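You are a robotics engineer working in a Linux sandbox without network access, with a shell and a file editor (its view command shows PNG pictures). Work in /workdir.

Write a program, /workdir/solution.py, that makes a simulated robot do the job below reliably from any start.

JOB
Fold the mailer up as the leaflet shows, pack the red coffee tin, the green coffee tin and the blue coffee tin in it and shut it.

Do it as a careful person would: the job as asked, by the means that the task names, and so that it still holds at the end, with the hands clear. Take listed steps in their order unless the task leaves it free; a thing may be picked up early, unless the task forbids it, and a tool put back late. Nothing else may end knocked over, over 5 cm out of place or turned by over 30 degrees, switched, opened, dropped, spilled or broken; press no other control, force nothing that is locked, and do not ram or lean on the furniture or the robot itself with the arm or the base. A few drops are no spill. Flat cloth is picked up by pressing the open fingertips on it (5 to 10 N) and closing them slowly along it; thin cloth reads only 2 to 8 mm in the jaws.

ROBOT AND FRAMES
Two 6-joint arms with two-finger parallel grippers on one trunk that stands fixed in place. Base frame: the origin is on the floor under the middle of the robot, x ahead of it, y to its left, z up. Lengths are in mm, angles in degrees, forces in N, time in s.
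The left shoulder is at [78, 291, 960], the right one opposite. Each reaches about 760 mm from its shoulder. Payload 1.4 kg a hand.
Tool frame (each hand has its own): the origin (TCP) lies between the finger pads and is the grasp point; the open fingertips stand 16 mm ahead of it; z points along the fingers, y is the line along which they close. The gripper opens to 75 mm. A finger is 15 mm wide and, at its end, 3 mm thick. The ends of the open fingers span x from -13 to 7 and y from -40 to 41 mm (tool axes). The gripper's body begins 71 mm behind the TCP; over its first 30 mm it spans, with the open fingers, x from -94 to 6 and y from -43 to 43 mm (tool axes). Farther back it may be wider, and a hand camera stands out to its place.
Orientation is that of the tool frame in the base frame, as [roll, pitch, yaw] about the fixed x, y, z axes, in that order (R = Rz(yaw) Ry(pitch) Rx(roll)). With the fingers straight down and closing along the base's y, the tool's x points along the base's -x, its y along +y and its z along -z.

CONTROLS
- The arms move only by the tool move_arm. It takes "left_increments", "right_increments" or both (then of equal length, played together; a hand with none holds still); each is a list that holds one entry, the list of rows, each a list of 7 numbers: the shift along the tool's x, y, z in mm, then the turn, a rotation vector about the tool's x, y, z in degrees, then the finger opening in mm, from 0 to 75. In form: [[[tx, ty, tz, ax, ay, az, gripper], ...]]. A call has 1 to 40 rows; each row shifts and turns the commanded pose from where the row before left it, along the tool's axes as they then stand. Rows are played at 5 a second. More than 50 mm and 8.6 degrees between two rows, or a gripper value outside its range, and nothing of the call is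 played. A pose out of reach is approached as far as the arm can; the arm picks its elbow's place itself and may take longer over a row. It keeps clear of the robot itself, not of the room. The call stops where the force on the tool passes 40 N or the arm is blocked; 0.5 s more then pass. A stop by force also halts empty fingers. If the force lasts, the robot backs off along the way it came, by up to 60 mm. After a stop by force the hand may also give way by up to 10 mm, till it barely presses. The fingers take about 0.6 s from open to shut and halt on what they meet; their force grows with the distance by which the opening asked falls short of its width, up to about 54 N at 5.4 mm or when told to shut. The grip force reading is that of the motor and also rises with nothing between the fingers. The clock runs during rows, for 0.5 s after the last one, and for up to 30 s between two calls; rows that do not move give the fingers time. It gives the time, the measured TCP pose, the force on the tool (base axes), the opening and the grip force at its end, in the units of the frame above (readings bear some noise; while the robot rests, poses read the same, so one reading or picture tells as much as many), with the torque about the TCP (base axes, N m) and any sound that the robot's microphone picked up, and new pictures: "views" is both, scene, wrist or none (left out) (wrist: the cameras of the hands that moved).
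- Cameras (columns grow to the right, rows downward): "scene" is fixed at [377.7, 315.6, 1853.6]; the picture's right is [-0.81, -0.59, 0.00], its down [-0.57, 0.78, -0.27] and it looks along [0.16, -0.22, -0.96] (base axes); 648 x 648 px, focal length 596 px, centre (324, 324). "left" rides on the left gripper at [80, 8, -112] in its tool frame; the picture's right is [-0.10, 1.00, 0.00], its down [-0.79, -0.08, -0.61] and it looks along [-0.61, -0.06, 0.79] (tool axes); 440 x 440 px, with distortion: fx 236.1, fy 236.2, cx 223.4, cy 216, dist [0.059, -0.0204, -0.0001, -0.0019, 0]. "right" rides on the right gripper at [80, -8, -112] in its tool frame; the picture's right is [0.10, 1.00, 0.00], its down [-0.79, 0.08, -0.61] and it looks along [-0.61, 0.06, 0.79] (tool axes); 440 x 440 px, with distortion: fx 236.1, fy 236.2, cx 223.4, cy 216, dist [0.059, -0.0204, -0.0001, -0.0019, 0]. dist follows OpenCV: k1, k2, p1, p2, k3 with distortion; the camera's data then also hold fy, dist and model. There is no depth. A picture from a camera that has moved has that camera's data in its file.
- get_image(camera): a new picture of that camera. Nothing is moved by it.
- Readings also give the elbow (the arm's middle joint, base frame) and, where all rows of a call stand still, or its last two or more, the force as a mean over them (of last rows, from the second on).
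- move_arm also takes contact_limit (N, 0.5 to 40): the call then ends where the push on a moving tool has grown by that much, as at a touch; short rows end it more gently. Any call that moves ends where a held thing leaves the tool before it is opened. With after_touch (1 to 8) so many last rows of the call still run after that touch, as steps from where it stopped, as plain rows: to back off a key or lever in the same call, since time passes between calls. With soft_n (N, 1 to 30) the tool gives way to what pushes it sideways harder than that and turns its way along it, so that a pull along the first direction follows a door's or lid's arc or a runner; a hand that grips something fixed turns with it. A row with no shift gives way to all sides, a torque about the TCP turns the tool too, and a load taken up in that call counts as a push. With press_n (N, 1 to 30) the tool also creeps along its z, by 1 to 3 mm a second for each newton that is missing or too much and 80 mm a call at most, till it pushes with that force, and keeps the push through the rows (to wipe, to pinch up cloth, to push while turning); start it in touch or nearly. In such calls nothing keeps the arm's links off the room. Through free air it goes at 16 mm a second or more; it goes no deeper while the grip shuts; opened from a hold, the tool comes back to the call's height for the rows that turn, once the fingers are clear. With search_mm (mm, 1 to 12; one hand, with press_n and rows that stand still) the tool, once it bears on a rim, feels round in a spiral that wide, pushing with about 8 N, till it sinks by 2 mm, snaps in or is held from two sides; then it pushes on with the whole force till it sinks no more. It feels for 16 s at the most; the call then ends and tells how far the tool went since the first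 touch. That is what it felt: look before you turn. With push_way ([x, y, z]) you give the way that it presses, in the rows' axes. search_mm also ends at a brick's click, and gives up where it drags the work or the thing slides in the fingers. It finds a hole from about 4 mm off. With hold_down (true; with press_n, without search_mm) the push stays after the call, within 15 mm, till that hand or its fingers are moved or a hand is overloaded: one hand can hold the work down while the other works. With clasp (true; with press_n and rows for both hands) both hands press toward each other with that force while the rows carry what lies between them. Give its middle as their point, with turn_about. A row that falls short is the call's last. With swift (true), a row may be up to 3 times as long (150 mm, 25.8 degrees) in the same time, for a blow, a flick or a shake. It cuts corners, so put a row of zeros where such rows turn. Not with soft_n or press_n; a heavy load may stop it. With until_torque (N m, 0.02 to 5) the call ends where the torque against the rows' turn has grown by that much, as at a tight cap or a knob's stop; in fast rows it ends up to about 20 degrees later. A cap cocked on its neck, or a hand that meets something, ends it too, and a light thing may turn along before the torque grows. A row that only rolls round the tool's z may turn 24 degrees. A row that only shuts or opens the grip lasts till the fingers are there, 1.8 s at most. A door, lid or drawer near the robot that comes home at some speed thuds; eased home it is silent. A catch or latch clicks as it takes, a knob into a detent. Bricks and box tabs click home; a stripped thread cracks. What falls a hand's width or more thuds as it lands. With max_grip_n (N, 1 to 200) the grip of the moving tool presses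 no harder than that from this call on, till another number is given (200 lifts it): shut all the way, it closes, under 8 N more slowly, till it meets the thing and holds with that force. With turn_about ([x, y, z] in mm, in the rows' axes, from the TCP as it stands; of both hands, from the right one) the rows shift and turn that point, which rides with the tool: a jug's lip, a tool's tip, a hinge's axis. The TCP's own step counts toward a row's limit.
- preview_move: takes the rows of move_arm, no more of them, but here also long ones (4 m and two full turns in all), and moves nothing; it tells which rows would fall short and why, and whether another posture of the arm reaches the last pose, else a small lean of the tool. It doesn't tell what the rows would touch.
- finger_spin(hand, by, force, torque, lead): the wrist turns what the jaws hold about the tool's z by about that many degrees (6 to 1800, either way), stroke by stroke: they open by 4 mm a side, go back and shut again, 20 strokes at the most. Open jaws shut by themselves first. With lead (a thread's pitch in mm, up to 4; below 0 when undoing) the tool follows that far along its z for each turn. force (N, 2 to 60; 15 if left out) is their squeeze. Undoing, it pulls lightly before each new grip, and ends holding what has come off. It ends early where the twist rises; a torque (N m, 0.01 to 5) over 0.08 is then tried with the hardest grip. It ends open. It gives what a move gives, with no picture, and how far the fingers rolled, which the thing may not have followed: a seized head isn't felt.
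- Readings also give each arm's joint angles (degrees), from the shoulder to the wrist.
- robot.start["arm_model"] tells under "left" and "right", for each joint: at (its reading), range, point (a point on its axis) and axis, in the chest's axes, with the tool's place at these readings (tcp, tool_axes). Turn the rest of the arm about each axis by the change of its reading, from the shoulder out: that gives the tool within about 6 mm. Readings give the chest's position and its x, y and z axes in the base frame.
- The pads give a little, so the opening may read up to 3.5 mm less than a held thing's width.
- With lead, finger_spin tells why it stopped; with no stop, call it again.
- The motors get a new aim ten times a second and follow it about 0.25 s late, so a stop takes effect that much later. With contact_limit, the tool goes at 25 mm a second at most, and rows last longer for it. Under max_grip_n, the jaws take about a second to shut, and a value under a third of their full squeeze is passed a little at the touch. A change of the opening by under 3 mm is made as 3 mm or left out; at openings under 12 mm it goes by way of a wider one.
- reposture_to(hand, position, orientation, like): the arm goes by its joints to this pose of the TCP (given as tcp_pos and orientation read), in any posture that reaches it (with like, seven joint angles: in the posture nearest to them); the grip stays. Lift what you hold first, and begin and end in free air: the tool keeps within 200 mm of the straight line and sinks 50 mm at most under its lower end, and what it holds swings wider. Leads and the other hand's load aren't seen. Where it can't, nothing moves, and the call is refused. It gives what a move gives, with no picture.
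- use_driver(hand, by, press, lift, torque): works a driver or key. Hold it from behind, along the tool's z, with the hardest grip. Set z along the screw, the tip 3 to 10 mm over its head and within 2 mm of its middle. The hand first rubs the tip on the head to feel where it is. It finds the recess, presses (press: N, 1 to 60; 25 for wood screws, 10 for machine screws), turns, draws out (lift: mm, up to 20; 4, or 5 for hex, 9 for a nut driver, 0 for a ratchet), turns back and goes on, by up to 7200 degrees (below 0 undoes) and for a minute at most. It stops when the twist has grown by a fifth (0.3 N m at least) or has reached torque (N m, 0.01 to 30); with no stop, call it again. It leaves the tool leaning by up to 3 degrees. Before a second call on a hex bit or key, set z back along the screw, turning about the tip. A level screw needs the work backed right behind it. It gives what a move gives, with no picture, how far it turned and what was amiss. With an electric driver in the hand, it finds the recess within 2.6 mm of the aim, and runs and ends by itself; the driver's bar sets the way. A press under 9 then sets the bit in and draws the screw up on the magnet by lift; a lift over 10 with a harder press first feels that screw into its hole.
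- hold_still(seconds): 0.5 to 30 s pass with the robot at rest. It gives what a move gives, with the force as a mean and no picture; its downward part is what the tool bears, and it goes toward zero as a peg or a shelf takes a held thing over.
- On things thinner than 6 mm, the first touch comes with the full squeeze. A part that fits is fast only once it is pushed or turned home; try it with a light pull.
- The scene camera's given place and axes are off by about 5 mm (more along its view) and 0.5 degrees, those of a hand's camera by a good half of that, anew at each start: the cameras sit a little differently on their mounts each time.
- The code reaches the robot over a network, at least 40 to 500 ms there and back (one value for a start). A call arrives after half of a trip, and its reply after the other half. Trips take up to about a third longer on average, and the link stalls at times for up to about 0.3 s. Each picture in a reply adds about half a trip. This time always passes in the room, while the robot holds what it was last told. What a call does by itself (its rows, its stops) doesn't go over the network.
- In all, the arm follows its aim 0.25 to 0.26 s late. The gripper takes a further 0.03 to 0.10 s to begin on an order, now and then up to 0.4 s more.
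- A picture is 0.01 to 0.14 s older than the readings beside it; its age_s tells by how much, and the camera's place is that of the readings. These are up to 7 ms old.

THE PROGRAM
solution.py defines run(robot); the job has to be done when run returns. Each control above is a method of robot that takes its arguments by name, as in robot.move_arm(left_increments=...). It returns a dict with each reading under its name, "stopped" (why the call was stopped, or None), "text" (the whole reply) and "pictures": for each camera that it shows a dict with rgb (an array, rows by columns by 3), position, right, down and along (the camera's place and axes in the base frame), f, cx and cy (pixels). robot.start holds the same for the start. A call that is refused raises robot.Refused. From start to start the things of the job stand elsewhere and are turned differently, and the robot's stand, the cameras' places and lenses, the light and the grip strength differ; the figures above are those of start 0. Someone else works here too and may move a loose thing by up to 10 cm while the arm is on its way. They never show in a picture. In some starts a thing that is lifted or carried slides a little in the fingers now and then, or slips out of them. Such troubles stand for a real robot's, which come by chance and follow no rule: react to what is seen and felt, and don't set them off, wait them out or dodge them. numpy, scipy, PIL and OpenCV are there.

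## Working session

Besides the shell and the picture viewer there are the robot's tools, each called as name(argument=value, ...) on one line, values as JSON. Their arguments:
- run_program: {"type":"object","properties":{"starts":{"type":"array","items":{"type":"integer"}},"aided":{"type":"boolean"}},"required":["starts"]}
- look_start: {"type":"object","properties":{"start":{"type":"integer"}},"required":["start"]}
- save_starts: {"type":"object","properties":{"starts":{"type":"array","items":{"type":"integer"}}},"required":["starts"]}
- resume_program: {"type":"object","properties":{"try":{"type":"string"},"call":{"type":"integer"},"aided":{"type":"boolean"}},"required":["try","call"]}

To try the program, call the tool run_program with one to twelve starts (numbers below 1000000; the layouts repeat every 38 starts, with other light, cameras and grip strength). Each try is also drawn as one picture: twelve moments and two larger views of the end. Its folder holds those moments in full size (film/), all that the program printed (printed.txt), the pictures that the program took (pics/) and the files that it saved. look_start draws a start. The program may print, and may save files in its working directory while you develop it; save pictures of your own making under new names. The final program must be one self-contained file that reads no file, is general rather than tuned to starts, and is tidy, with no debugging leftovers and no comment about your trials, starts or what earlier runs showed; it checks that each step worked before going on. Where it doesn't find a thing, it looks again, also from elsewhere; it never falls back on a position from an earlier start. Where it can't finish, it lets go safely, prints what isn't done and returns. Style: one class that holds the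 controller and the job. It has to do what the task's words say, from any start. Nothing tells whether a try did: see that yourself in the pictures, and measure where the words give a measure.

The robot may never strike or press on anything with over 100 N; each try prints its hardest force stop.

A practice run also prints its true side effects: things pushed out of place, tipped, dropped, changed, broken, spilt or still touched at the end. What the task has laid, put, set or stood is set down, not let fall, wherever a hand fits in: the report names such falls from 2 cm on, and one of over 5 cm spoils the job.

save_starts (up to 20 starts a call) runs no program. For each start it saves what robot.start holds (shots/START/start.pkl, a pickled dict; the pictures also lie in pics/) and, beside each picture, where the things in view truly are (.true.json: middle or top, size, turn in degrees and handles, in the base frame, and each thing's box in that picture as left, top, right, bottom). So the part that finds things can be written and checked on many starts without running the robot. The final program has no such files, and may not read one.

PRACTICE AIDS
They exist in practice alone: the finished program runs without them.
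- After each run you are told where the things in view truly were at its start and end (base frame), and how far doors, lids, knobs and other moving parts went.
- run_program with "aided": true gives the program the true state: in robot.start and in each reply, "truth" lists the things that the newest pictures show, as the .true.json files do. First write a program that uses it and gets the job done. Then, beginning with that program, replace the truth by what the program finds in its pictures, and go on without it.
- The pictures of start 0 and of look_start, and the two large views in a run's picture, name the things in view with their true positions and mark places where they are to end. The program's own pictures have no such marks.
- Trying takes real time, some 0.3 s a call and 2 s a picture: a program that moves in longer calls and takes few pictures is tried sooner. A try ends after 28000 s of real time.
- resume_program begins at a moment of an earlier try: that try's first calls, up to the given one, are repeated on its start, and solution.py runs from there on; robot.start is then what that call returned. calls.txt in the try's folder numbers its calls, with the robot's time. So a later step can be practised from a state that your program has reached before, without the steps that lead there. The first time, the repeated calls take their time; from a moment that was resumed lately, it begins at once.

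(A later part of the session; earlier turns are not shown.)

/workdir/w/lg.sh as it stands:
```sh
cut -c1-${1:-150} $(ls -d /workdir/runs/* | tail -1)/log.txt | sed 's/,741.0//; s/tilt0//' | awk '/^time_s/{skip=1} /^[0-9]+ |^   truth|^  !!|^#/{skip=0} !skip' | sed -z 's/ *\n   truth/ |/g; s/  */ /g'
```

run_program(starts=[14,13,0], aided=true)

```text
start 14: the program ran to its end; ended at 1054 s after 345 calls; force stops 5, the hardest at 45 N; side effects: none; picture: runs/050_start14/film.png
truly, at the start (base frame, mm): mailer middle [353.0, 66.0, 741.0], turned -102.0 degrees; coffee tin middle [488.0, -280.0, 768.0], turned 64.0 degrees; mailer inside top [357.0, 65.0, 743.0], turned -102.0 degrees; coffee tin middle [579.0, -307.0, 768.0], turned 73.0 degrees; coffee tin middle [670.0, -334.0, 768.0], turned 82.0 degrees; mailer front wall middle [258.0, 86.0, 741.0], turned to 0.0 degrees (shut 90.0, open 0.0); mailer right front ear middle [231.0, -46.0, 741.0], turned to -0.0 degrees (shut 90.0, open 0.0); mailer right outer wall middle [324.0, -71.0, 741.0], turned to 0.0 degrees (shut 90.0, open 0.0); mailer right wall top middle [317.0, -106.0, 741.0], turned to 0.0 degrees (shut 90.0, open 0.0); mailer right inner wall middle [310.0, -139.0, 741.0], turned to 0.0 degrees (shut 90.0, open 0.0); mailer back wall middle [449.0, 45.0, 741.0], turned to -0.0 degrees (shut 90.0, open 0.0); mailer right back ear middle [420.0, -86.0, 741.0], turned to 0.0 degrees (shut 90.0, open 0.0); mailer left front ear middle [286.0, 217.0, 741.0], turned to -0.0 degrees (shut 90.0, open 0.0); mailer left outer wall middle [382.0, 202.0, 741.0], turned to 0.0 degrees (shut 90.0, open 0.0); mailer left wall top middle [389.0, 237.0, 741.0], turned to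 0.0 degrees (shut 90.0, open 0.0); mailer left back ear middle [476.0, 177.0, 741.0], turned to 0.0 degrees (shut 90.0, open 0.0)
truly, at the end (base frame, mm): mailer middle [377.0, 167.0, 741.0], turned -96.0 degrees; coffee tin middle [488.0, -280.0, 768.0], turned 64.0 degrees; mailer inside top [381.0, 166.0, 743.0], turned -96.0 degrees; coffee tin middle [579.0, -307.0, 768.0], turned 73.0 degrees; coffee tin middle [670.0, -334.0, 768.0], turned 82.0 degrees; mailer left inner wall middle [398.0, 374.0, 749.0], turned to 12.0 degrees (shut 90.0, open 0.0); mailer left lid wing middle [454.0, 279.0, 871.0], turned to 19.8 degrees (shut 90.0, open 0.0); mailer left front ear middle [352.0, 280.0, 771.0], turned to 78.8 degrees (shut 90.0, open 0.0); mailer left wall top middle [395.0, 341.0, 742.0], turned to 0.6 degrees (shut 90.0, open 0.0); mailer left outer wall middle [391.0, 306.0, 742.0], turned to 0.1 degrees (shut 90.0, open 0.0); mailer left back ear middle [426.0, 273.0, 773.0], turned to 79.0 degrees (shut 90.0, open 0.0); mailer tuck flap middle [455.0, 159.0, 962.0], turned to 0.5 degrees (shut 90.0, open 0.0); mailer front wall middle [311.0, 173.0, 773.0], turned to 90.9 degrees (shut 90.0, open 0.0); mailer lid middle [450.0, 159.0, 869.0], turned to -1.3 degrees (shut 90.0, open 0.0)
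truly, parts that move: mailer front wall turns from 90 (shut) to 0 (open) degrees: 0 at the start, 0 to 160.8 on the way, 90.9 at the end; mailer right front ear turns from 90 (shut) to 0 (open) degrees: -0 at the start, -76.7 to 164 on the way, 89 at the end; mailer right outer wall turns from 90 (shut) to 0 (open) degrees: 0 at the start, -0.1 to 94.2 on the way, 83.1 at the end; mailer right wall top turns from 90 (shut) to 0 (open) degrees: 0 at the start, 0 to 57.5 on the way, 32.3 at the end; mailer right inner wall turns from 90 (shut) to 0 (open) degrees: 0 at the start, -0.1 to 65.9 on the way, 36.6 at the end; mailer back wall turns from 90 (shut) to 0 (open) degrees: -0 at the start, -0.1 to 159.3 on the way, 87.7 at the end; mailer right back ear turns from 90 (shut) to 0 (open) degrees: 0 at the start, -62.2 to 156.9 on the way, 133.5 at the end; mailer left front ear turns from 90 (shut) to 0 (open) degrees: -0 at the start, -76.7 to 154.5 on the way, 78.8 at the end
lift the front edge: the edge slipped from the fingers
backing the left hand out: out of reach
lift the left wing edge: the edge slipped from the fingers
lift the left wing edge: the edge slipped from the fingers
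lock the right side: stopped in row 13 (right hand): the force on the tool passed its limit at 42 N (the readings are from after the stop); the commanded pose is now the measured one
lock the right side: stopped in row 21 (right hand): the force on the tool passed its limit at 43 N (the readings are from after the stop); the commanded pose is now the measured one
lock the right side: stopped in row 23 (right hand): the force on the tool passed its limit at 44 N (the readings are from after the stop); the commanded pose is now the measured one
lock the right side: stopped in row 23 (right hand): the force on the tool passed its limit at 45 N (the readings are from after the stop); the commanded pose is now the measured one
lock the right side: stopped in row 23 (right hand): the force on the tool passed its limit at 44 N (the readings are from after the stop); the commanded pose is now the measured one
Stopped: could not lock the right side. Not done: lock the right side, lock the left side, pack the red tin, pack the green tin, pack the blue tin, fold the left wing, fold the right wing, fold the tuck flap, shut the lid.

start 13: the program ran to its end; ended at 233 s after 67 calls; force stops 0; side effects: none; picture: runs/050_start13/film.png
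truly, at the start (base frame, mm): mailer middle [360.0, 104.0, 741.0], turned -84.0 degrees; coffee tin middle [503.0, -294.0, 768.0], turned -121.0 degrees; mailer inside top [364.0, 105.0, 743.0], turned -84.0 degrees; coffee tin middle [416.0, -258.0, 768.0], turned -112.0 degrees; coffee tin middle [328.0, -222.0, 768.0], turned -103.0 degrees; mailer front wall middle [263.0, 95.0, 741.0], turned to 0.0 degrees (shut 90.0, open 0.0); sample board middle [416.0, -258.0, 745.0], turned -112.0 degrees; mailer right front ear middle [278.0, -39.0, 741.0], turned to -0.0 degrees (shut 90.0, open 0.0); mailer right inner wall middle [381.0, -104.0, 741.0], turned to 0.0 degrees (shut 90.0, open 0.0); mailer right outer wall middle [374.0, -35.0, 741.0], turned to 0.0 degrees (shut 90.0, open 0.0); mailer right wall top middle [378.0, -70.0, 741.0], turned to 0.0 degrees (shut 90.0, open 0.0); mailer left front ear middle [251.0, 229.0, 741.0], turned to -0.0 degrees (shut 90.0, open 0.0); mailer back wall middle [458.0, 114.0, 741.0], turned to -0.0 degrees (shut 90.0, open 0.0); mailer left outer wall middle [346.0, 244.0, 741.0], turned to 0.0 degrees (shut 90.0, open 0.0); mailer right back ear middle [470.0, -20.0, 741.0], turned to 0.0 degrees (shut 90.0, open 0.0); mailer left wall top middle [343.0, 278.0, 741.0], turned to 0.0 degrees (shut 90.0, open 0.0)
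truly, at the end (base frame, mm): mailer middle [383.0, 147.0, 742.0], turned -73.0 degrees; coffee tin middle [503.0, -294.0, 768.0], turned -121.0 degrees; mailer inside top [386.0, 148.0, 743.0], turned -73.0 degrees; coffee tin middle [416.0, -258.0, 768.0], turned -112.0 degrees; coffee tin middle [328.0, -222.0, 768.0], turned -103.0 degrees; mailer left inner wall middle [322.0, 347.0, 742.0], turned to -0.0 degrees (shut 90.0, open 0.0); mailer left wall top middle [332.0, 314.0, 742.0], turned to 0.2 degrees (shut 90.0, open 0.0); mailer left outer wall middle [342.0, 281.0, 742.0], turned to -0.0 degrees (shut 90.0, open 0.0); mailer left front ear middle [251.0, 248.0, 742.0], turned to 0.0 degrees (shut 90.0, open 0.0); sample board middle [416.0, -258.0, 745.0], turned -112.0 degrees; mailer left back ear middle [436.0, 304.0, 742.0], turned to 0.0 degrees (shut 90.0, open 0.0); mailer left lid wing middle [536.0, 319.0, 742.0], turned to 0.0 degrees (shut 90.0, open 0.0)
truly, parts that move: mailer front wall turns from 90 (shut) to 0 (open) degrees: 0 at the start, 0 to 0 on the way, 0 at the end; mailer right front ear turns from 90 (shut) to 0 (open) degrees: -0 at the start, -0 to -0 on the way, 0 at the end; mailer right inner wall turns from 90 (shut) to 0 (open) degrees: 0 at the start, 0 to 0 on the way, 0 at the end; mailer right outer wall turns from 90 (shut) to 0 (open) degrees: 0 at the start, 0 to 0 on the way, -0 at the end; mailer right wall top turns from 90 (shut) to 0 (open) degrees: 0 at the start, 0 to 0.1 on the way, 0.1 at the end; mailer left front ear turns from 90 (shut) to 0 (open) degrees: -0 at the start, -0 to -0 on the way, 0 at the end; mailer back wall turns from 90 (shut) to 0 (open) degrees: -0 at the start, -0 to -0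 on the way, -0 at the end; mailer left outer wall turns from 90 (shut) to 0 (open) degrees: 0 at the start, 0 to 0 on the way, -0 at the end
lift the right inner edge: out of reach
backing the left hand out: out of reach
lift the right inner edge: out of reach
backing the left hand out: out of reach
lift the right inner edge: out of reach
backing the left hand out: out of reach
lift the right inner edge: out of reach
backing the left hand out: out of reach
lift the right inner edge: out of reach
backing the left hand out: out of reach
Stopped: could not lift the right inner edge. Not done: lift the right inner edge, lift the front edge, lift the left inner edge, lift the left wing edge, raise the back wall, crease the back wall, raise the front wall, fold the right back ear, fold the right front ear, fold the left back ear, fold the left front ear, square the back wall, square the front wall, lock the right side, lock the left side, pack the red tin, pack the green tin, pack the blue tin, fold the left wing, fold the right wing, fold the tuck flap, shut the lid.

start 0: the program ran to its end; ended at 1057 s after 348 calls; force stops 4, the hardest at 50 N; side effects: none; picture: runs/050_start0/film.png
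truly, at the start (base frame, mm): mailer middle [409.0, 267.0, 741.0], turned -108.0 degrees; coffee tin middle [682.0, -241.0, 768.0], turned -139.0 degrees; mailer inside top [413.0, 266.0, 743.0], turned -108.0 degrees; coffee tin middle [609.0, -180.0, 768.0], turned -130.0 degrees; coffee tin middle [536.0, -119.0, 768.0], turned -121.0 degrees; mailer right front ear middle [275.0, 169.0, 741.0], turned to -0.0 degrees (shut 90.0, open 0.0); mailer right outer wall middle [366.0, 134.0, 741.0], turned to 0.0 degrees (shut 90.0, open 0.0); mailer right wall top middle [355.0, 101.0, 741.0], turned to 0.0 degrees (shut 90.0, open 0.0); mailer right inner wall middle [344.0, 68.0, 741.0], turned to 0.0 degrees (shut 90.0, open 0.0); mailer front wall middle [316.0, 297.0, 741.0], turned to 0.0 degrees (shut 90.0, open 0.0); mailer right back ear middle [459.0, 109.0, 741.0], turned to 0.0 degrees (shut 90.0, open 0.0); mailer back wall middle [502.0, 237.0, 741.0], turned to -0.0 degrees (shut 90.0, open 0.0); mailer right lid wing middle [558.0, 92.0, 741.0], turned to 0.0 degrees (shut 90.0, open 0.0); mailer left front ear middle [358.0, 425.0, 741.0], turned to -0.0 degrees (shut 90.0, open 0.0); mailer left outer wall middle [452.0, 400.0, 741.0], turned to 0.0 degrees (shut 90.0, open 0.0); mailer lid middle [594.0, 207.0, 741.0], turned to 0.0 degrees (shut 90.0, open 0.0)
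truly, at the end (base frame, mm): mailer middle [389.0, 24.0, 741.0], turned -105.0 degrees; coffee tin middle [682.0, -241.0, 768.0], turned -139.0 degrees; mailer inside top [393.0, 23.0, 743.0], turned -105.0 degrees; coffee tin middle [609.0, -180.0, 768.0], turned -130.0 degrees; coffee tin middle [538.0, -122.0, 768.0], turned -122.0 degrees; mailer left inner wall middle [442.0, 225.0, 751.0], turned to 16.6 degrees (shut 90.0, open 0.0); mailer left wall top middle [434.0, 193.0, 742.0], turned to 0.5 degrees (shut 90.0, open 0.0); mailer left front ear middle [382.0, 140.0, 772.0], turned to 79.0 degrees (shut 90.0, open 0.0); mailer right lid wing middle [427.0, -111.0, 871.0], turned to -0.1 degrees (shut 90.0, open 0.0)
truly, parts that move: mailer right front ear turns from 90 (shut) to 0 (open) degrees: -0 at the start, -78.9 to 165.4 on the way, 91.5 at the end; mailer right outer wall turns from 90 (shut) to 0 (open) degrees: 0 at the start, -0.1 to 118.2 on the way, 91.1 at the end; mailer right wall top turns from 90 (shut) to 0 (open) degrees: 0 at the start, -4.5 to 109.9 on the way, 61.5 at the end; mailer right inner wall turns from 90 (shut) to 0 (open) degrees: 0 at the start, -5 to 40.9 on the way, 3.2 at the end; mailer front wall turns from 90 (shut) to 0 (open) degrees: 0 at the start, 0 to 161.7 on the way, 90.2 at the end; mailer right back ear turns from 90 (shut) to 0 (open) degrees: 0 at the start, -71.8 to 165.2 on the way, 121.8 at the end; mailer back wall turns from 90 (shut) to 0 (open) degrees: -0 at the start, -0.1 to 161.3 on the way, 88.3 at the end; mailer right lid wing turns from 90 (shut) to 0 (open) degrees: 0 at the start, -0.1 to 1.2 on the way, -0.1 at the end
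raise the front wall: the mailer has been moved
raise the front wall: stopped in row 3 (left hand): the arm was blocked; the commanded pose is now the measured one
lock the right side: stopped in row 24 (right hand): the force on the tool passed its limit at 42 N (the readings are from after the stop); the commanded pose is now the measured one
lock the right side: stopped in row 16 (right hand): the force on the tool passed its limit at 50 N (the readings are from after the stop); the commanded pose is now the measured one
lock the right side: stopped in row 19 (right hand): the force on the tool passed its limit at 45 N (the readings are from after the stop); the commanded pose is now the measured one
lock the right side: stopped in row 5 (left hand): the arm was blocked (forearm on something outside); the commanded pose is now the measured one
lock the right side: stopped in row 17 (right hand): the force on the tool passed its limit at 46 N (the readings are from after the stop); the commanded pose is now the measured one
Stopped: could not lock the right side. Not done: lock the right side, lock the left side, pack the red tin, pack the green tin, pack the blue tin, fold the left wing, fold the right wing, fold the tuck flap, shut the lid.
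```

```bash
cd /workdir; grep -E "^#|^==|!!|station|confirm" runs/050_start14/log.txt | cut -c1-230 | head -70
```

```text
# 32 look t=97 [364 69 -102] moved [0.0 0.0 -0.0] agree [0.81] | @5,-10,0  cpu 1
# arms good 12 L [-1.1 -0.2 0.7 -0.5 1.6 -1.1] R [-0.9 0.3 0.4 1.9 -0.5 1.6] mounts [-2.5 -0.1 0.4 -0.1 -0.2 0.0] [-2.4 0.7 -2.5 -0.3 -0.2 0.1] place [9.6 -13 -0.9] cpu 10
# gauge [4.3 -3.1 -0.9]
# tins {'red': array([496, -270, 787]), 'blue': array([678, -328, 787]), 'green': array([586, -298, 787])} leaflet True
== lift the right inner edge
  station [400 130 -80]
# 43 look t=137 [394 118 -84] moved [10 -7.6 -4.1] agree [0.83] | @-0,1,0  cpu 1
  confirm @-0,1,0
# 56 look t=171 [394 120 -84] moved [-1.1 -0.1 -0.2] agree [0.82] | @-0,1,0  cpu 1
== lift the front edge
  confirm @-0,1,0
  !! check: the edge slipped from the fingers
  !! check: out of reach
  !! ['left hand out of reach, approached as far as the arm can: row 4 (row 4: joint 4 at its end (1 is at the shoulder); short by 6.0 mm and 0.0 degrees)']
# 72 look t=206 [391 120 -84] moved [-0.6 -2.6 0.1] agree [0.8] | @0,0,0 WRONG FW:11/3 cpu 1
# 85 look t=240 [391 121 -84] moved [-0.7 -0.3 -0.1] agree [0.82] | @-0,1,0  cpu 1
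== lift the left inner edge
  confirm @-0,1,0
# 97 look t=267 [391 121 -84] moved [-0.7 -0.0 0.0] agree [0.81] | @-1,0,0  cpu 1
== lift the left wing edge
  confirm @-1,0,0
  !! check: the edge slipped from the fingers
# 110 look t=304 [391 124 -84] moved [-2.7 0.0 0.5] agree [0.81] | @0,0,-0 WRONG LWG:9/0 cpu 1
  !! check: the edge slipped from the fingers
# 123 look t=339 [391 126 -84] moved [-2.4 0.5 0.3] agree [0.81] | @-0,0,-0 WRONG LWG:10/0 cpu 1
# 135 look t=372 [390 123 -84] moved [3.2 -1.3 -0.9] agree [0.81] | @0,-0,1  cpu 1
== raise the back wall
# 151 look t=428 [394 121 -87] moved [2.3 3.4 -2.1] agree [0.81] | @-1,0,-0 WRONG L:-1/6 cpu 4
== crease the back wall
  confirm @-1,0,-0
# 166 look t=477 [394 122 -87] moved [-0.7 0.4 -0.1] agree [0.71] | @0,0,-0 L=2 WRONG BW:97/159 L:-6/2 LWG:31/24 TF:6/0 cpu 4
== raise the front wall
  station [420 120 -90]
# 176 look t=511 [410 120 -87] moved [-0.4 -10.0 2.8] agree [0.77] | @-0,1,0 WRONG RBE:-13/-34 LBE:-39/-34 BW:97/159 L:-10/2 LWG:32/24 TF:12/0 cpu 3
  confirm @-0,1,0 BW=91
# 193 look t=563 [411 120 -87] moved [0.7 1.0 0.3] agree [0.62] | @-1,1,-0 WRONG RBE:-20/-34 LBE:-39/-34 BW:89/83 L:-8/1 cpu 5
== fold the right back ear
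  confirm @-1,1,-0
# 205 look t=601 [411 120 -87] moved [-0.0 0.1 -0.0] agree [0.75] | @-1,1,-0  cpu 5
== fold the right front ear
  confirm @-1,1,-0
# 217 look t=637 [420 131 -83] moved [-10 9.0 4.3] agree [0.7] | @-0,2,-0  cpu 4
== fold the left back ear
  confirm @-0,2,-0
# 229 look t=676 [420 131 -83] moved [-0.1 0.0 0.0] agree [0.69] | @-0,2,-0 WRONG LBE:95/80 cpu 4
== fold the left front ear
  confirm @-0,2,-0
# 241 look t=716 [420 131 -83] moved [-0.1 -0.1 -0.0] agree [0.66] | @-0,2,-0 WRONG LFE:100/79 LBE:96/80 cpu 5
== square the back wall
  station [360 90 -85]
  confirm @-0,2,-0
# 251 look t=746 [369 95 -84] moved [-4.6 9.0 0.9] agree [0.7] | @0,1,0 WRONG LFE:95/79 cpu 4
  confirm @0,1,0 L=-0
# 261 look t=781 [369 95 -84] moved [0.5 0.4 -0.0] agree [0.63] | @-0,1,0 WRONG LFE:89/79 RWG:6/1 LWG:29/22 TF:10/1 cpu 4
== square the front wall
  confirm @-0,1,0
# 271 look t=816 [369 95 -84] moved [0.2 -0.3 0.0] agree [0.63] | @-0,1,0 WRONG LWG:29/22 TF:12/1 cpu 4
== lock the right side
  confirm @-0,1,0
  !! check: stopped in row 13 (right hand): the force on the tool passed its limit at 42 N (the readings are from after the stop); the commanded pose is now the measured one
  !! ['stops so far: 1, the hardest at 42 N', 'stopped in row 13 (right hand): the force on the tool passed its limit at 42 N (the readings are from after the stop); the commanded pose is now the measured one']
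# 289 look t=865 [369 139 -88] moved [-44 5.0 -4.2] agree [0.72] | @-0,1,0 WRONG LFE:99/79 RIW:11/18 RWT:30/18 RBE:81/89 LBE:97/79 RFE:95/89 cpu 6
  confirm @-0,1,0 RBE=81
  !! check: stopped in row 21 (right hand): the force on the tool passed its limit at 43 N (the readings are from after the stop); the commanded pose is now the measured one
  !! ['stops so far: 2, the hardest at 43 N', 'stopped in row 21 (right hand): the force on the tool passed its limit at 43 N (the readings are from after the stop); the commanded pose is now the measured one']
# 303 look t=912 [368 150 -91] moved [-11 -0.9 -2.7] agree [0.81] | @0,1,0 WRONG LFE:97/79 RIW:-13/34 ROW:64/91 RWT:50/26 RBE:81/96 LBE:98/79 cpu 6
  confirm @0,1,0 ROW=51
  !! check: stopped in row 23 (right hand): the force on the tool passed its limit at 44 N (the readings are from after the stop); the commanded pose is now the measured one
  !! ['stops so far: 3, the hardest at 44 N', 'stopped in row 23 (right hand): the force on the tool passed its limit at 44 N (the readings are from after the stop); the commanded pose is now the measured one']
# 317 look t=958 [366 150 -93] moved [-0.5 -2.5 -1.8] agree [0.61] | @-0,1,-0 WRONG RIW:3/37 ROW:50/90 RWT:87/32 LBE:99/79 cpu 5
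```

```bash
cd /workdir; tail -n +1 runs/050_start13/log.txt | cut -c1-330 | grep -v "drag:" | head -16
```

```text
# 32 look t=100 [367 105 -84] moved [0.1 0.0 0.0] agree [0.82] | @0,-7,-0  cpu 1
# arms good 10 L [-0.2 0.1 0.3 -0.2 -1.4 -6.0] R [-0.9 0.5 0.5 2.2 -1.8 -2.4] mounts [1.7 -0.7 -0.4 -0.1 -0.1 0.0] [-0.8 -3.6 3.7 0.2 0.1 0.1] place [8.3 -13 -1.0] cpu 9
# gauge [8.1 -5.8 -1.0]
# tins {'red': array([510, -287, 787]), 'blue': array([336, -215, 787]), 'green': array([423, -251, 787])} leaflet True
== lift the right inner edge
  station [380 150 -70]
# 42 look t=139 [377 137 -74] moved [11 -6.7 -4.0] agree [0.79] | @-0,1,0  cpu 1
  !! check: out of reach
 43 travel:2 l [205 -0.2 75] e [0.0 0.0 0.0] F [4.7 2.2 -1.2] w75  | @-0,1,0
  !! ['left hand out of reach, approached as far as the arm can: row 33 (row 33: joint 6 at its end (1 is at the shoulder); short by 4.0 mm and 2.0 degrees)']
  !! check: out of reach
 44 let_go:10 l [209 -3.2 126] e [0.0 0.0 0.0] F [-5.1 -1.4 0.4] w75  | @-0,1,0
  !! ['left hand out of reach, approached as far as the arm can: row 8 (row 8: joint 4, 6 at its end (1 is at the shoulder); short by 14.0 mm and 0.0 degrees)']
# 47 look t=158 [377 138 -74] moved [-0.1 0.0 -0.0] agree [0.8] | @-0,1,0  cpu 1
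  !! check: out of reach
 48 travel:2 l [205 2.3 74] e [0.0 0.0 0.0] F [-5.3 -2.1 -0.7] w75  | @-0,1,0
```

```bash
cd /workdir; cat > w/lg.py <<'E'
"""lg.py run start from to : compact log lines by call number"""
import sys,glob,re
f=glob.glob(f'/workdir/runs/{sys.argv[1]}_start{sys.argv[2]}/log.txt')[0]
a,b=int(sys.argv[3]),int(sys.argv[4]); n=0
for l in open(f):
    m=re.match(r'[# ] ?(\d+) ',l)
    if m: n=int(m.group(1))
    if a<=n<=b and not l.startswith(('  confirm',"  !! ['stops")):
        l=re.sub(r'(?<![\d.])-0(?![\d.])','0',l); l=re.sub(r'(-?\d+)\.(\d)(?=[ \]])',lambda m:str(round(float(m.group(0)))),l) if 'look' not in l else l
        l=l.replace(' (the readings are from after the stop); the commanded pose is now the measured one','').replace('@0,0,0','').replace('  ',' ')
        print(re.sub(r'\s*\|\s*$','',l.rstrip())[:int(sys.argv[5]) if len(sys.argv)>5 else 170])
E
python3 w/lg.py 050 14 59 69; python3 w/lg.py 050 14 100 108;python3 w/lg.py 050 14 125 133; python3 w/lg.py 050 14 275 287
```

```text
 59 lift_edge:18 l [-57 -99 14] e [-2 -1 1] F [0 0 1] w75 | @0,1,0
 60 lift_edge:19 l [-55 -136 0] e [0 0 0] F [1 0 10] w75 | @0,1,0
 61 lift_edge:22 l [-55 -63 4] e [0 -2 -2] F [-1 7 19] w74 | @0,1,0
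 62 lift_edge:22 l [-54 -63 2] e [1 0 0] F [2 7 25] w74 | @0,1,0
 63 lift_edge:22 l [-52 -64 1] e [1 0 0] F [2 7 28] w74 | @0,1,0
 64 lift_edge:22 l [-54 -63 1] e [-1 0 1] F [0 0 26] w75 | @0,1,0
 65 lift_edge:26 l [-55 -99 0] e [-1 2 1] F [1 1 25] w67 | @0,-1,0
 66 lift_edge:32 l [-52 -58 -2] e [2 8 -2] F [1 2 26] w40 | @0,-1,0 FW=3
 67 lift_edge:35 l [-54 -94 31] e [2 -2 3] F [1 2 2] w75 | @0,-2,0
 68 lift_edge:36 l [-54 -91 93] e [1 1 1] F [1 2 -2] w75 | @0,-2,0
 !! check: the edge slipped from the fingers
 !! check: out of reach
 69 let_go:10 l [-55 -90 99] e [0 0 0] F [0 0 0] w75 | @0,-2,0
 !! ['left hand out of reach, approached as far as the arm can: row 4 (row 4: joint 4 at its end (1 is at the shoulder); short by 6 mm and 0 degrees)']
 100 lift_edge:18 l [-118 198 16] e [1 0 2] F [0 -1 0] w75 | @-1,0,0
 101 lift_edge:19 l [-157 197 0] e [0 2 0] F [1 3 9] w75 | @-1,0,0
 102 lift_edge:22 l [-84 191 0] e [-2 -6 -6] F [4 0 20] w74 | @-1,0,0
 103 lift_edge:22 l [-82 191 -1] e [1 0 0] F [0 0 24] w75 | @-1,0,0
 104 lift_edge:26 l [-120 195 -1] e [2 0 0] F [1 -1 24] w72 | @-1,0,0
 105 lift_edge:32 l [-66 189 -14] e [17 -2 -12] F [6 1 22] w19 | @-3,0,0
 106 lift_edge:35 l [-114 195 32] e [-4 0 3] F [4 5 0] w75 | @-3,0,0
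 107 lift_edge:36 l [-112 195 93] e [-2 0 0] F [-1 0 -1] w75 | @-3,0,0
 !! check: the edge slipped from the fingers
 108 let_go:10 l [-65 162 149] e [0 1 0] F [-2 -2 0] w75 | @-3,0,0
 126 lift_edge:18 l [-120 197 17] e [0 -2 3] F [0 0 1] w75
 127 lift_edge:19 l [-157 196 0] e [0 1 0] F [0 3 10] w75
 128 lift_edge:22 l [-85 192 0] e [-3 -4 -5] F [2 1 19] w74
 129 lift_edge:22 l [-83 192 -1] e [2 0 0] F [0 -1 23] w75
 130 lift_edge:26 l [-120 196 -1] e [2 0 -1] F [1 0 23] w70
 131 lift_edge:32 l [-89 190 -3] e [-4 -1 -2] F [-1 1 23] w54 | @1,0,0 LWG=46
 132 lift_edge:35 l [-114 198 32] e [-2 2 3] F [3 6 -1] w75 | @3,-1,0 LWG=18
 133 lift_edge:36 l [-111 198 94] e [0 2 1] F [-4 -6 1] w75 | @3,-1,0
 275 pin:5 l [-51 -5 14] e [-1 0 0] F [-1 -1 2] w0 | @0,1,0
 276 pin:6 l [-51 -7 4] e [-1 -2 1] F [1 2 16] w0 | @0,1,0
 278 flatten_wing:7 r [136 84 132] e [-2 -2 -2] F [0 -4 0] w0 | @0,1,0 BW=75
 279 flatten_wing:8 r [158 6 132] e [-2 2 -3] F [1 3 -1] w0 | @0,1,0
 281 roll_side:27 r [246 -22 4] e [-2 0 1] F [1 -3 2] w0 | @0,1,0
 282 roll_side:28 r [234 -20 3] e [-3 2 -1] F [4 2 -1] w0 | @0,1,0
 283 roll_side:29 r [209 -20 57] e [-5 2 0] F [0 0 -2] w0 | @0,1,0 RIW=30 ROW=15 RWT=8
 284 roll_side:30 r [111 -22 112] e [-1 0 0] F [1 0 1] w0 | @0,1,0 FW=88 RBE=84 RFE=88 RIW=32 ROW=74
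 !! check: stopped in row 13 (right hand): the force on the tool passed its limit at 42 N
 285 roll_side:32 r [76 -15 92] e [0 0 0] F [9 -3 12] w56 | @-8,6,1 FW=85 RBE=106 RFE=159 RIW=18 ROW=94 RWT=34
 286 let_go:10 l [-70 10 115] e [9 16 15] F [1 3 -1] w0 | @-21,6,0 RBE=89 RFE=89 RIW=22 ROW=88 RWT=22
 287 let_go:10 r [75 -19 162] e [0 -3 -8] F [0 1 -2] w75 | @-44,6,-4 RIW=18 ROW=47 RWT=18
```

```bash
cd /workdir; grep -E "^#|^==|!! check|station" runs/050_start0/log.txt | sed 's/ cpu .*//; s/(the readings.*//' | cut -c1-190 | sed -n '2,3p;14,46p'
```

```text
# arms good 10 L [1.0 -0.1 0.5 -0.2 -2.2 -1.4] R [0.4 0.3 0.4 -0.0 -1.1 -1.4] mounts [-1.8 -0.7 -0.3 -0.1 -0.1 -0.2] [0.4 1.1 1.4 0.0 -0.1 0.1] place [-0.3 -2.3 0.3]
# gauge [2.6 -1.4 0.3]
# 88 look t=252 [387 207 -76] moved [3.5 0.2 0.5] agree [0.84] | @0,-1,-0 
== lift the left wing edge
# 100 look t=282 [387 206 -77] moved [0.2 -0.5 -0.1] agree [0.81] | @0,-1,-0 WRONG LWG:19/25
== raise the back wall
# 116 look t=338 [391 205 -79] moved [2.4 3.5 -2.1] agree [0.84] | @-0,-0,-0 L=1 
== crease the back wall
  station [390 210 -75]
# 127 look t=372 [392 210 -76] moved [0.2 2.4 -0.7] agree [0.83] | @0,-0,0 
# 142 look t=422 [393 210 -76] moved [0.1 0.1 -0.0] agree [0.72] | @0,-0,0 BW=94 L=2 WRONG LWG:34/26
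== raise the front wall
  !! check: the mailer has been moved
# 149 look t=448 [403 112 -73] moved [98 -14 2.6] agree [0.7] | @0,-0,0 WRONG LWG:32/26 RWG:7/0 TF:5/-0
  station [400 200 -75]
# 161 look t=485 [408 190 -77] moved [12 4.6 -1.9] agree [0.74] | @1,-0,0 BW=88 WRONG RWG:7/0 L:-6/1 TF:7/-0
  !! check: stopped in row 3 (left hand): the arm was blocked; the commanded pose is now the measured one
# 169 look t=513 [408 190 -77] moved [0.1 0.0 0.0] agree [0.76] | @0,-0,0 WRONG LBE:-45/-34 BW:92/84 LWG:21/26 L:-15/1 TF:15/-0
# 186 look t=564 [407 189 -77] moved [0.7 -0.8 -0.0] agree [0.67] | @0,1,0 WRONG LBE:-46/-34 BW:91/84 L:-14/1 TF:16/-0
== fold the right back ear
  station [360 230 -75]
# 196 look t=598 [368 222 -75] moved [9.7 5.6 -0.4] agree [0.68] | @0,0,-0 WRONG BW:90/84 L:-12/0 TF:13/-0
# 208 look t=635 [367 222 -75] moved [0.1 -0.5 0.1] agree [0.63] | @0,1,-0 WRONG BW:89/82 L:-16/0 TF:18/-0
== fold the right front ear
# 220 look t=671 [374 232 -72] moved [-8.4 9.2 3.0] agree [0.67] | @0,-0,-0 WRONG LBE:-45/-34 BW:90/82 L:-18/0 TF:18/-0
== fold the left back ear
  station [390 20 -105]
# 231 look t=709 [391 56 -99] moved [-35 -8.6 6.4] agree [0.79] | @1,0,-0 WRONG BW:71/60
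# 243 look t=745 [391 56 -99] moved [0.0 -0.2 -0.0] agree [0.67] | @1,1,-0 WRONG LBE:87/79
== fold the left front ear
# 255 look t=783 [391 56 -99] moved [0.3 0.4 -0.2] agree [0.69] | @2,1,0 WRONG LBE:86/79
== square the back wall
  station [380 0.0 -100]
# 266 look t=810 [384 11 -100] moved [-11 1.8 -0.4] agree [0.74] | @2,1,-0 WRONG LFE:84/79
# 276 look t=845 [383 11 -100] moved [0.1 -0.7 -0.0] agree [0.66] | @2,1,-0 WRONG LWG:33/25 RWG:7/1 TF:15/-0
```

```bash
cd /workdir; python3 w/lg.py 050 0 162 168;  python3 w/lg.py 050 0 221 231; python3 w/lg.py 050 0 277 302; ls runs/050_start0/pics | wc -l;  ls runs/050_start0/pics | tail -42 | grep png | tr '\n' ' '
```

```text
 165 pin:5 l [-3 34 66] e [0 0 0] F [0 0 -1] w0 | @1,0,0 BW=84
 166 let_go:10 l [-55 18 123] e [1 -1 -1] F [1 0 -2] w0 | @1,0,0
 167 let_go:10 r [96 -155 198] e [0 2 1] F [0 1 -1] w0 | @1,0,0
 223 drag:14 l [-145 0 13] e [0 0 -1] F [0 0 2] w0
 223 drag:14 r [144 1 15] e [0 1 1] F [0 -1 2] w0
 224 drag:15 l [-144 -1 2] e [1 -1 0] F [-2 -1 16] w0
 224 drag:15 r [144 1 2] e [-1 1 -2] F [0 -4 10] w0
 225 drag:17 l [56 22 3] e [-29 -7 0] F [-13 0 27] w0 | @170,-37,-26 LBE=-12 LFE=-36 RIW=10 RWT=-3
 225 drag:17 r [327 -129 2] e [-2 -2 -1] F [-2 2 11] w0 | @170,-37,-26
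 226 drag:24 l [59 22 3] e [-46 -14 0] F [-16 0 28] w0 | @173,-37,-26 BW=64 LBE=-9
 226 drag:24 r [329 -130 1] e [-2 -4 -2] F [-3 0 14] w0 | @173,-37,-26
 227 drag:24 l [59 22 3] e [-66 -21 0] F [-18 0 29] w0 | @174,-37,-26 BW=60 LBE=-7
 227 drag:24 r [330 -131 1] e [-1 -8 -2] F [-1 0 18] w0 | @174,-37,-26
 228 drag:27 l [60 22 13] e [2 0 -2] F [0 1 -1] w0 | @174,-38,-26 LBE=-13 RWT=-2
 228 drag:27 r [327 -130 13] e [-2 1 -2] F [0 0 -1] w0 | @174,-38,-26
 229 drag:28 l [61 22 90] e [2 0 -3] F [-1 0 -1] w0 | @174,-38,-26
 229 drag:28 r [328 -131 90] e [-2 0 -2] F [0 0 -1] w0 | @174,-38,-26
# 231 look t=709 [391 56 -99] moved [-35 -8.6 6.4] agree [0.79] | @1,0,0 WRONG BW:71/60 cpu 4
 280 pin:5 l [-50 -3 13] e [0 2 -1] F [1 0 1] w0 | @2,1,0
 281 pin:6 l [-50 -8 1] e [0 -3 -2] F [-2 -2 26] w0 | @2,1,0
 283 flatten_wing:7 r [138 85 132] e [0 0 -3] F [0 -1 0] w0 | @2,1,0 BW=75
 284 flatten_wing:8 r [158 7 133] e [-2 2 -2] F [0 3 -1] w0 | @2,1,0
 286 roll_side:27 r [246 -23 3] e [-2 -1 -1] F [1 0 2] w0 | @2,1,0
 287 roll_side:28 r [238 -23 0] e [1 -1 -4] F [6 -1 0] w0 | @2,1,0
 288 roll_side:29 r [209 -22 56] e [-4 0 -1] F [0 2 -1] w0 | @2,1,0 RIW=32 ROW=13 RWT=10
 289 roll_side:30 r [109 -22 109] e [-2 0 -2] F [1 -2 1] w0 | @2,1,0 FW=83 RBE=85 RFE=87 RIW=30 ROW=75
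 !! check: stopped in row 24 (right hand): the force on the tool passed its limit at 42 N
 290 roll_side:32 r [66 2 54] e [0 0 0] F [1 -5 18] w24 | @2,1,0 BW=58 FW=59 RBE=165 RFE=165 RIW=-5 ROW=113 RWT=110
 291 let_go:10 l [-63 12 115] e [9 17 15] F [-1 0 -2] w0 | @2,1,0 BW=51 FW=52 RBE=158 RFE=158 ROW=118 RWT=97
 292 let_go:10 r [75 -23 138] e [5 -2 -10] F [0 1 -1] w24 | @-3,-1,-1 BW=66 FW=72 RBE=92 RFE=92 RIW=0 ROW=67 RWT=62
# 294 look t=895 [382 15 -102] moved [-4.2 -2.2 -1.4] agree [0.77] | @1,1,0 WRONG ROW:72/67 RWT:25/62 RIW:13/0 cpu 7
 298 pin:5 l [-32 17 35] e [18 22 21] F [0 0 2] w0 | @1,1,0
 299 pin:6 l [-43 3 8] e [7 8 6] F [-1 -1 7] w0 | @1,1,0
 300 roll_side:27 r [257 -28 1] e [9 -6 -3] F [1 0 1] w0 | @1,1,0
 301 roll_side:28 r [240 -26 3] e [3 -4 0] F [0 0 0] w0 | @1,1,0
 302 roll_side:29 r [216 -25 56] e [3 -3 -2] F [0 2 -1] w0 | @1,1,0
162
251_scene.png 253_scene.png 262_scene.png 265_scene.png 274_scene.png 277_scene.png 286_scene.png 288_scene.png 297_scene.png 300_scene.png 307_scene.png 310_scene.png 325_scene.png 328_scene.png 339_scene.png 342_scene.png 353_scene.png 356_scene.png 361_scene.png 364_scene.png 379_scene.png 
```

```bash
cd /workdir; grep "^#" runs/034_start14/log.txt | sed 's/np.float64//g' | cut -c1-140; grep -h "parts that move" -r runs/034_start14/*.txt | cut -c1-200; for r in 040 041 045; do echo == $r; cut -c1-130 runs/${r}_start14/log.txt | sed 's/,741.0//; s/tilt0//' | awk '/^time_s/{skip=1} /^[0-9]+ |^   truth|^  !!|^#/{skip=0} !skip' | sed -z 's/ *\n   truth/ |/g; s/  */ /g' | sed 's/ e \[[^]]*\] r \[[^]]*\]//' | cut -c1-150 | head -$( [ $r = 045 ] && echo 24 || echo 0 ); done
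```

```text
# a None {'back wall': 84.8, 'front wall': 90.9, 'right front ear': -39.6, 'lid': 0.8}
# w None {'back wall': 84.8, 'front wall': 90.9, 'right front ear': -39.6, 'lid': 0.8}
# w None {'back wall': 84.8, 'front wall': 90.9, 'right front ear': -39.6, 'lid': 0.8}
# w None {'back wall': 84.8, 'front wall': 90.9, 'right front ear': -39.6, 'lid': 0.8}
# w None {'back wall': 84.8, 'front wall': 90.9, 'right front ear': -39.6, 'lid': 0.8}
# un None {'lid': 0.8, 'right front ear': -39.6, 'back wall': 84.7, 'front wall': 90.9}
# park None {'right front ear': -39.6}
# hold None {'front wall': 90.8, 'back wall': 81.2, 'lid': -1.3, 'right front ear': -39.6}
# pushed None {'front wall': 99.9, 'right front ear': -39.6, 'back wall': 81.2, 'lid': -1.3}
# rel None {'front wall': 90.9, 'back wall': 81.2, 'right front ear': -39.6, 'lid': -1.3}
# w None {'front wall': 90.9, 'back wall': 81.2, 'right front ear': -39.6, 'lid': -1.3}
# w None {'front wall': 90.9, 'back wall': 81.2, 'right front ear': -39.6, 'lid': -1.3}
# w None {'front wall': 90.9, 'back wall': 81.2, 'right front ear': -39.6, 'lid': -1.3}
# calls 130
== 040
== 041
== 045
172 hold r [37 -8.5 1.4] F [-1.0 -0.2 21] w 0.0 | @0,1,0
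174 flatten l [-143 82 133] F [-0.1 -3.8 -0.6] w 0.0 | @0,1,0 L=-5 LWG=-18
175 back l [-162 4.9 133] F [-1.6 2.5 -0.8] w 0.0 | @0,1,0 LWG=-3
177 low l [-248 -22 6.4] F [0.5 -0.8 0.7] w 0.0 | @0,1,0 L=-1
178 touch l [-241 -23 4.6] F [-5.4 -1.4 1.6] w 0.0 | @0,1,0 LIW=12
179 under l [-213 -24 59] F [0.2 -4.0 0.9] w 0.0 | @0,1,0 LIW=29 LOW=12 LWT=12
180 raise l [-114 -22 110] F [-2.0 1.1 -0.7] w 0.0 | @0,1,0 LFE=88 LIW=22 LOW=77
181 roll l [-88 -16.8 46] F [-1.6 -2.5 2.6] w 45.5 | @0,1,0 LBE=90 LFE=90 LIW=47 LOW=90
182 roll l [-98 -17.4 29] F [-0.9 -1.2 4.1] w 24.5 | @0,1,0 LOW=89
183 squeeze l [-100 -17.0 30] F [-0.1 1.1 -5.8] w 19.5 | @0,1,0
184 rock l [-103 -19.9 32] F [-1.2 -0.8 3.0] w 12.0 | @0,0,0 LOW=90
185 rock l [-106 -19.9 31] F [-0.9 -3.4 2.2] w 9.0 | @0,0,0
 !! down heard: click, click
187 down l [-105 -19.9 29] F [-0.1 1.6 17.1] w 9.2 | @0,0,0 BW=89 FW=89
191 slide l [-13.4 -16.9 30] F [-1.0 -0.7 0.8] w 9.0 | @92,-1,-2
192 off l [-135 -63 127] F [1.5 2.3 0.6] w 34.0 | @-2,0,0 LOW=90 LWT=80 | @-2,0,0
# tin [327 72 28] 8 30 75 5
195 down r [328 72 36] F [0.1 -1.0 1.2] w 75.0 | @0,0,-0
196 grip r [329 72 35] F [-0.0 -0.5 1.7] w 53.8 | @0,0,-0
197 lift r [329 72 108] F [-0.1 0.8 -1.9] w 53.8 | @0,0,-0
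199 lower r [-54 -13.1 32] F [0.3 1.2 0.0] w 53.8 | @0,0,-0
200 set r [-55 -13.5 30] F [2.0 -1.5 3.9] w 53.8 | @0,0,-0 | @-0,-3,-0 L=-0
# [array([-52, -15.1, 21]), array([356, 163, 28]), array([384, 253, 28])]
# tin [356 166 28] 6 25 75 10
```

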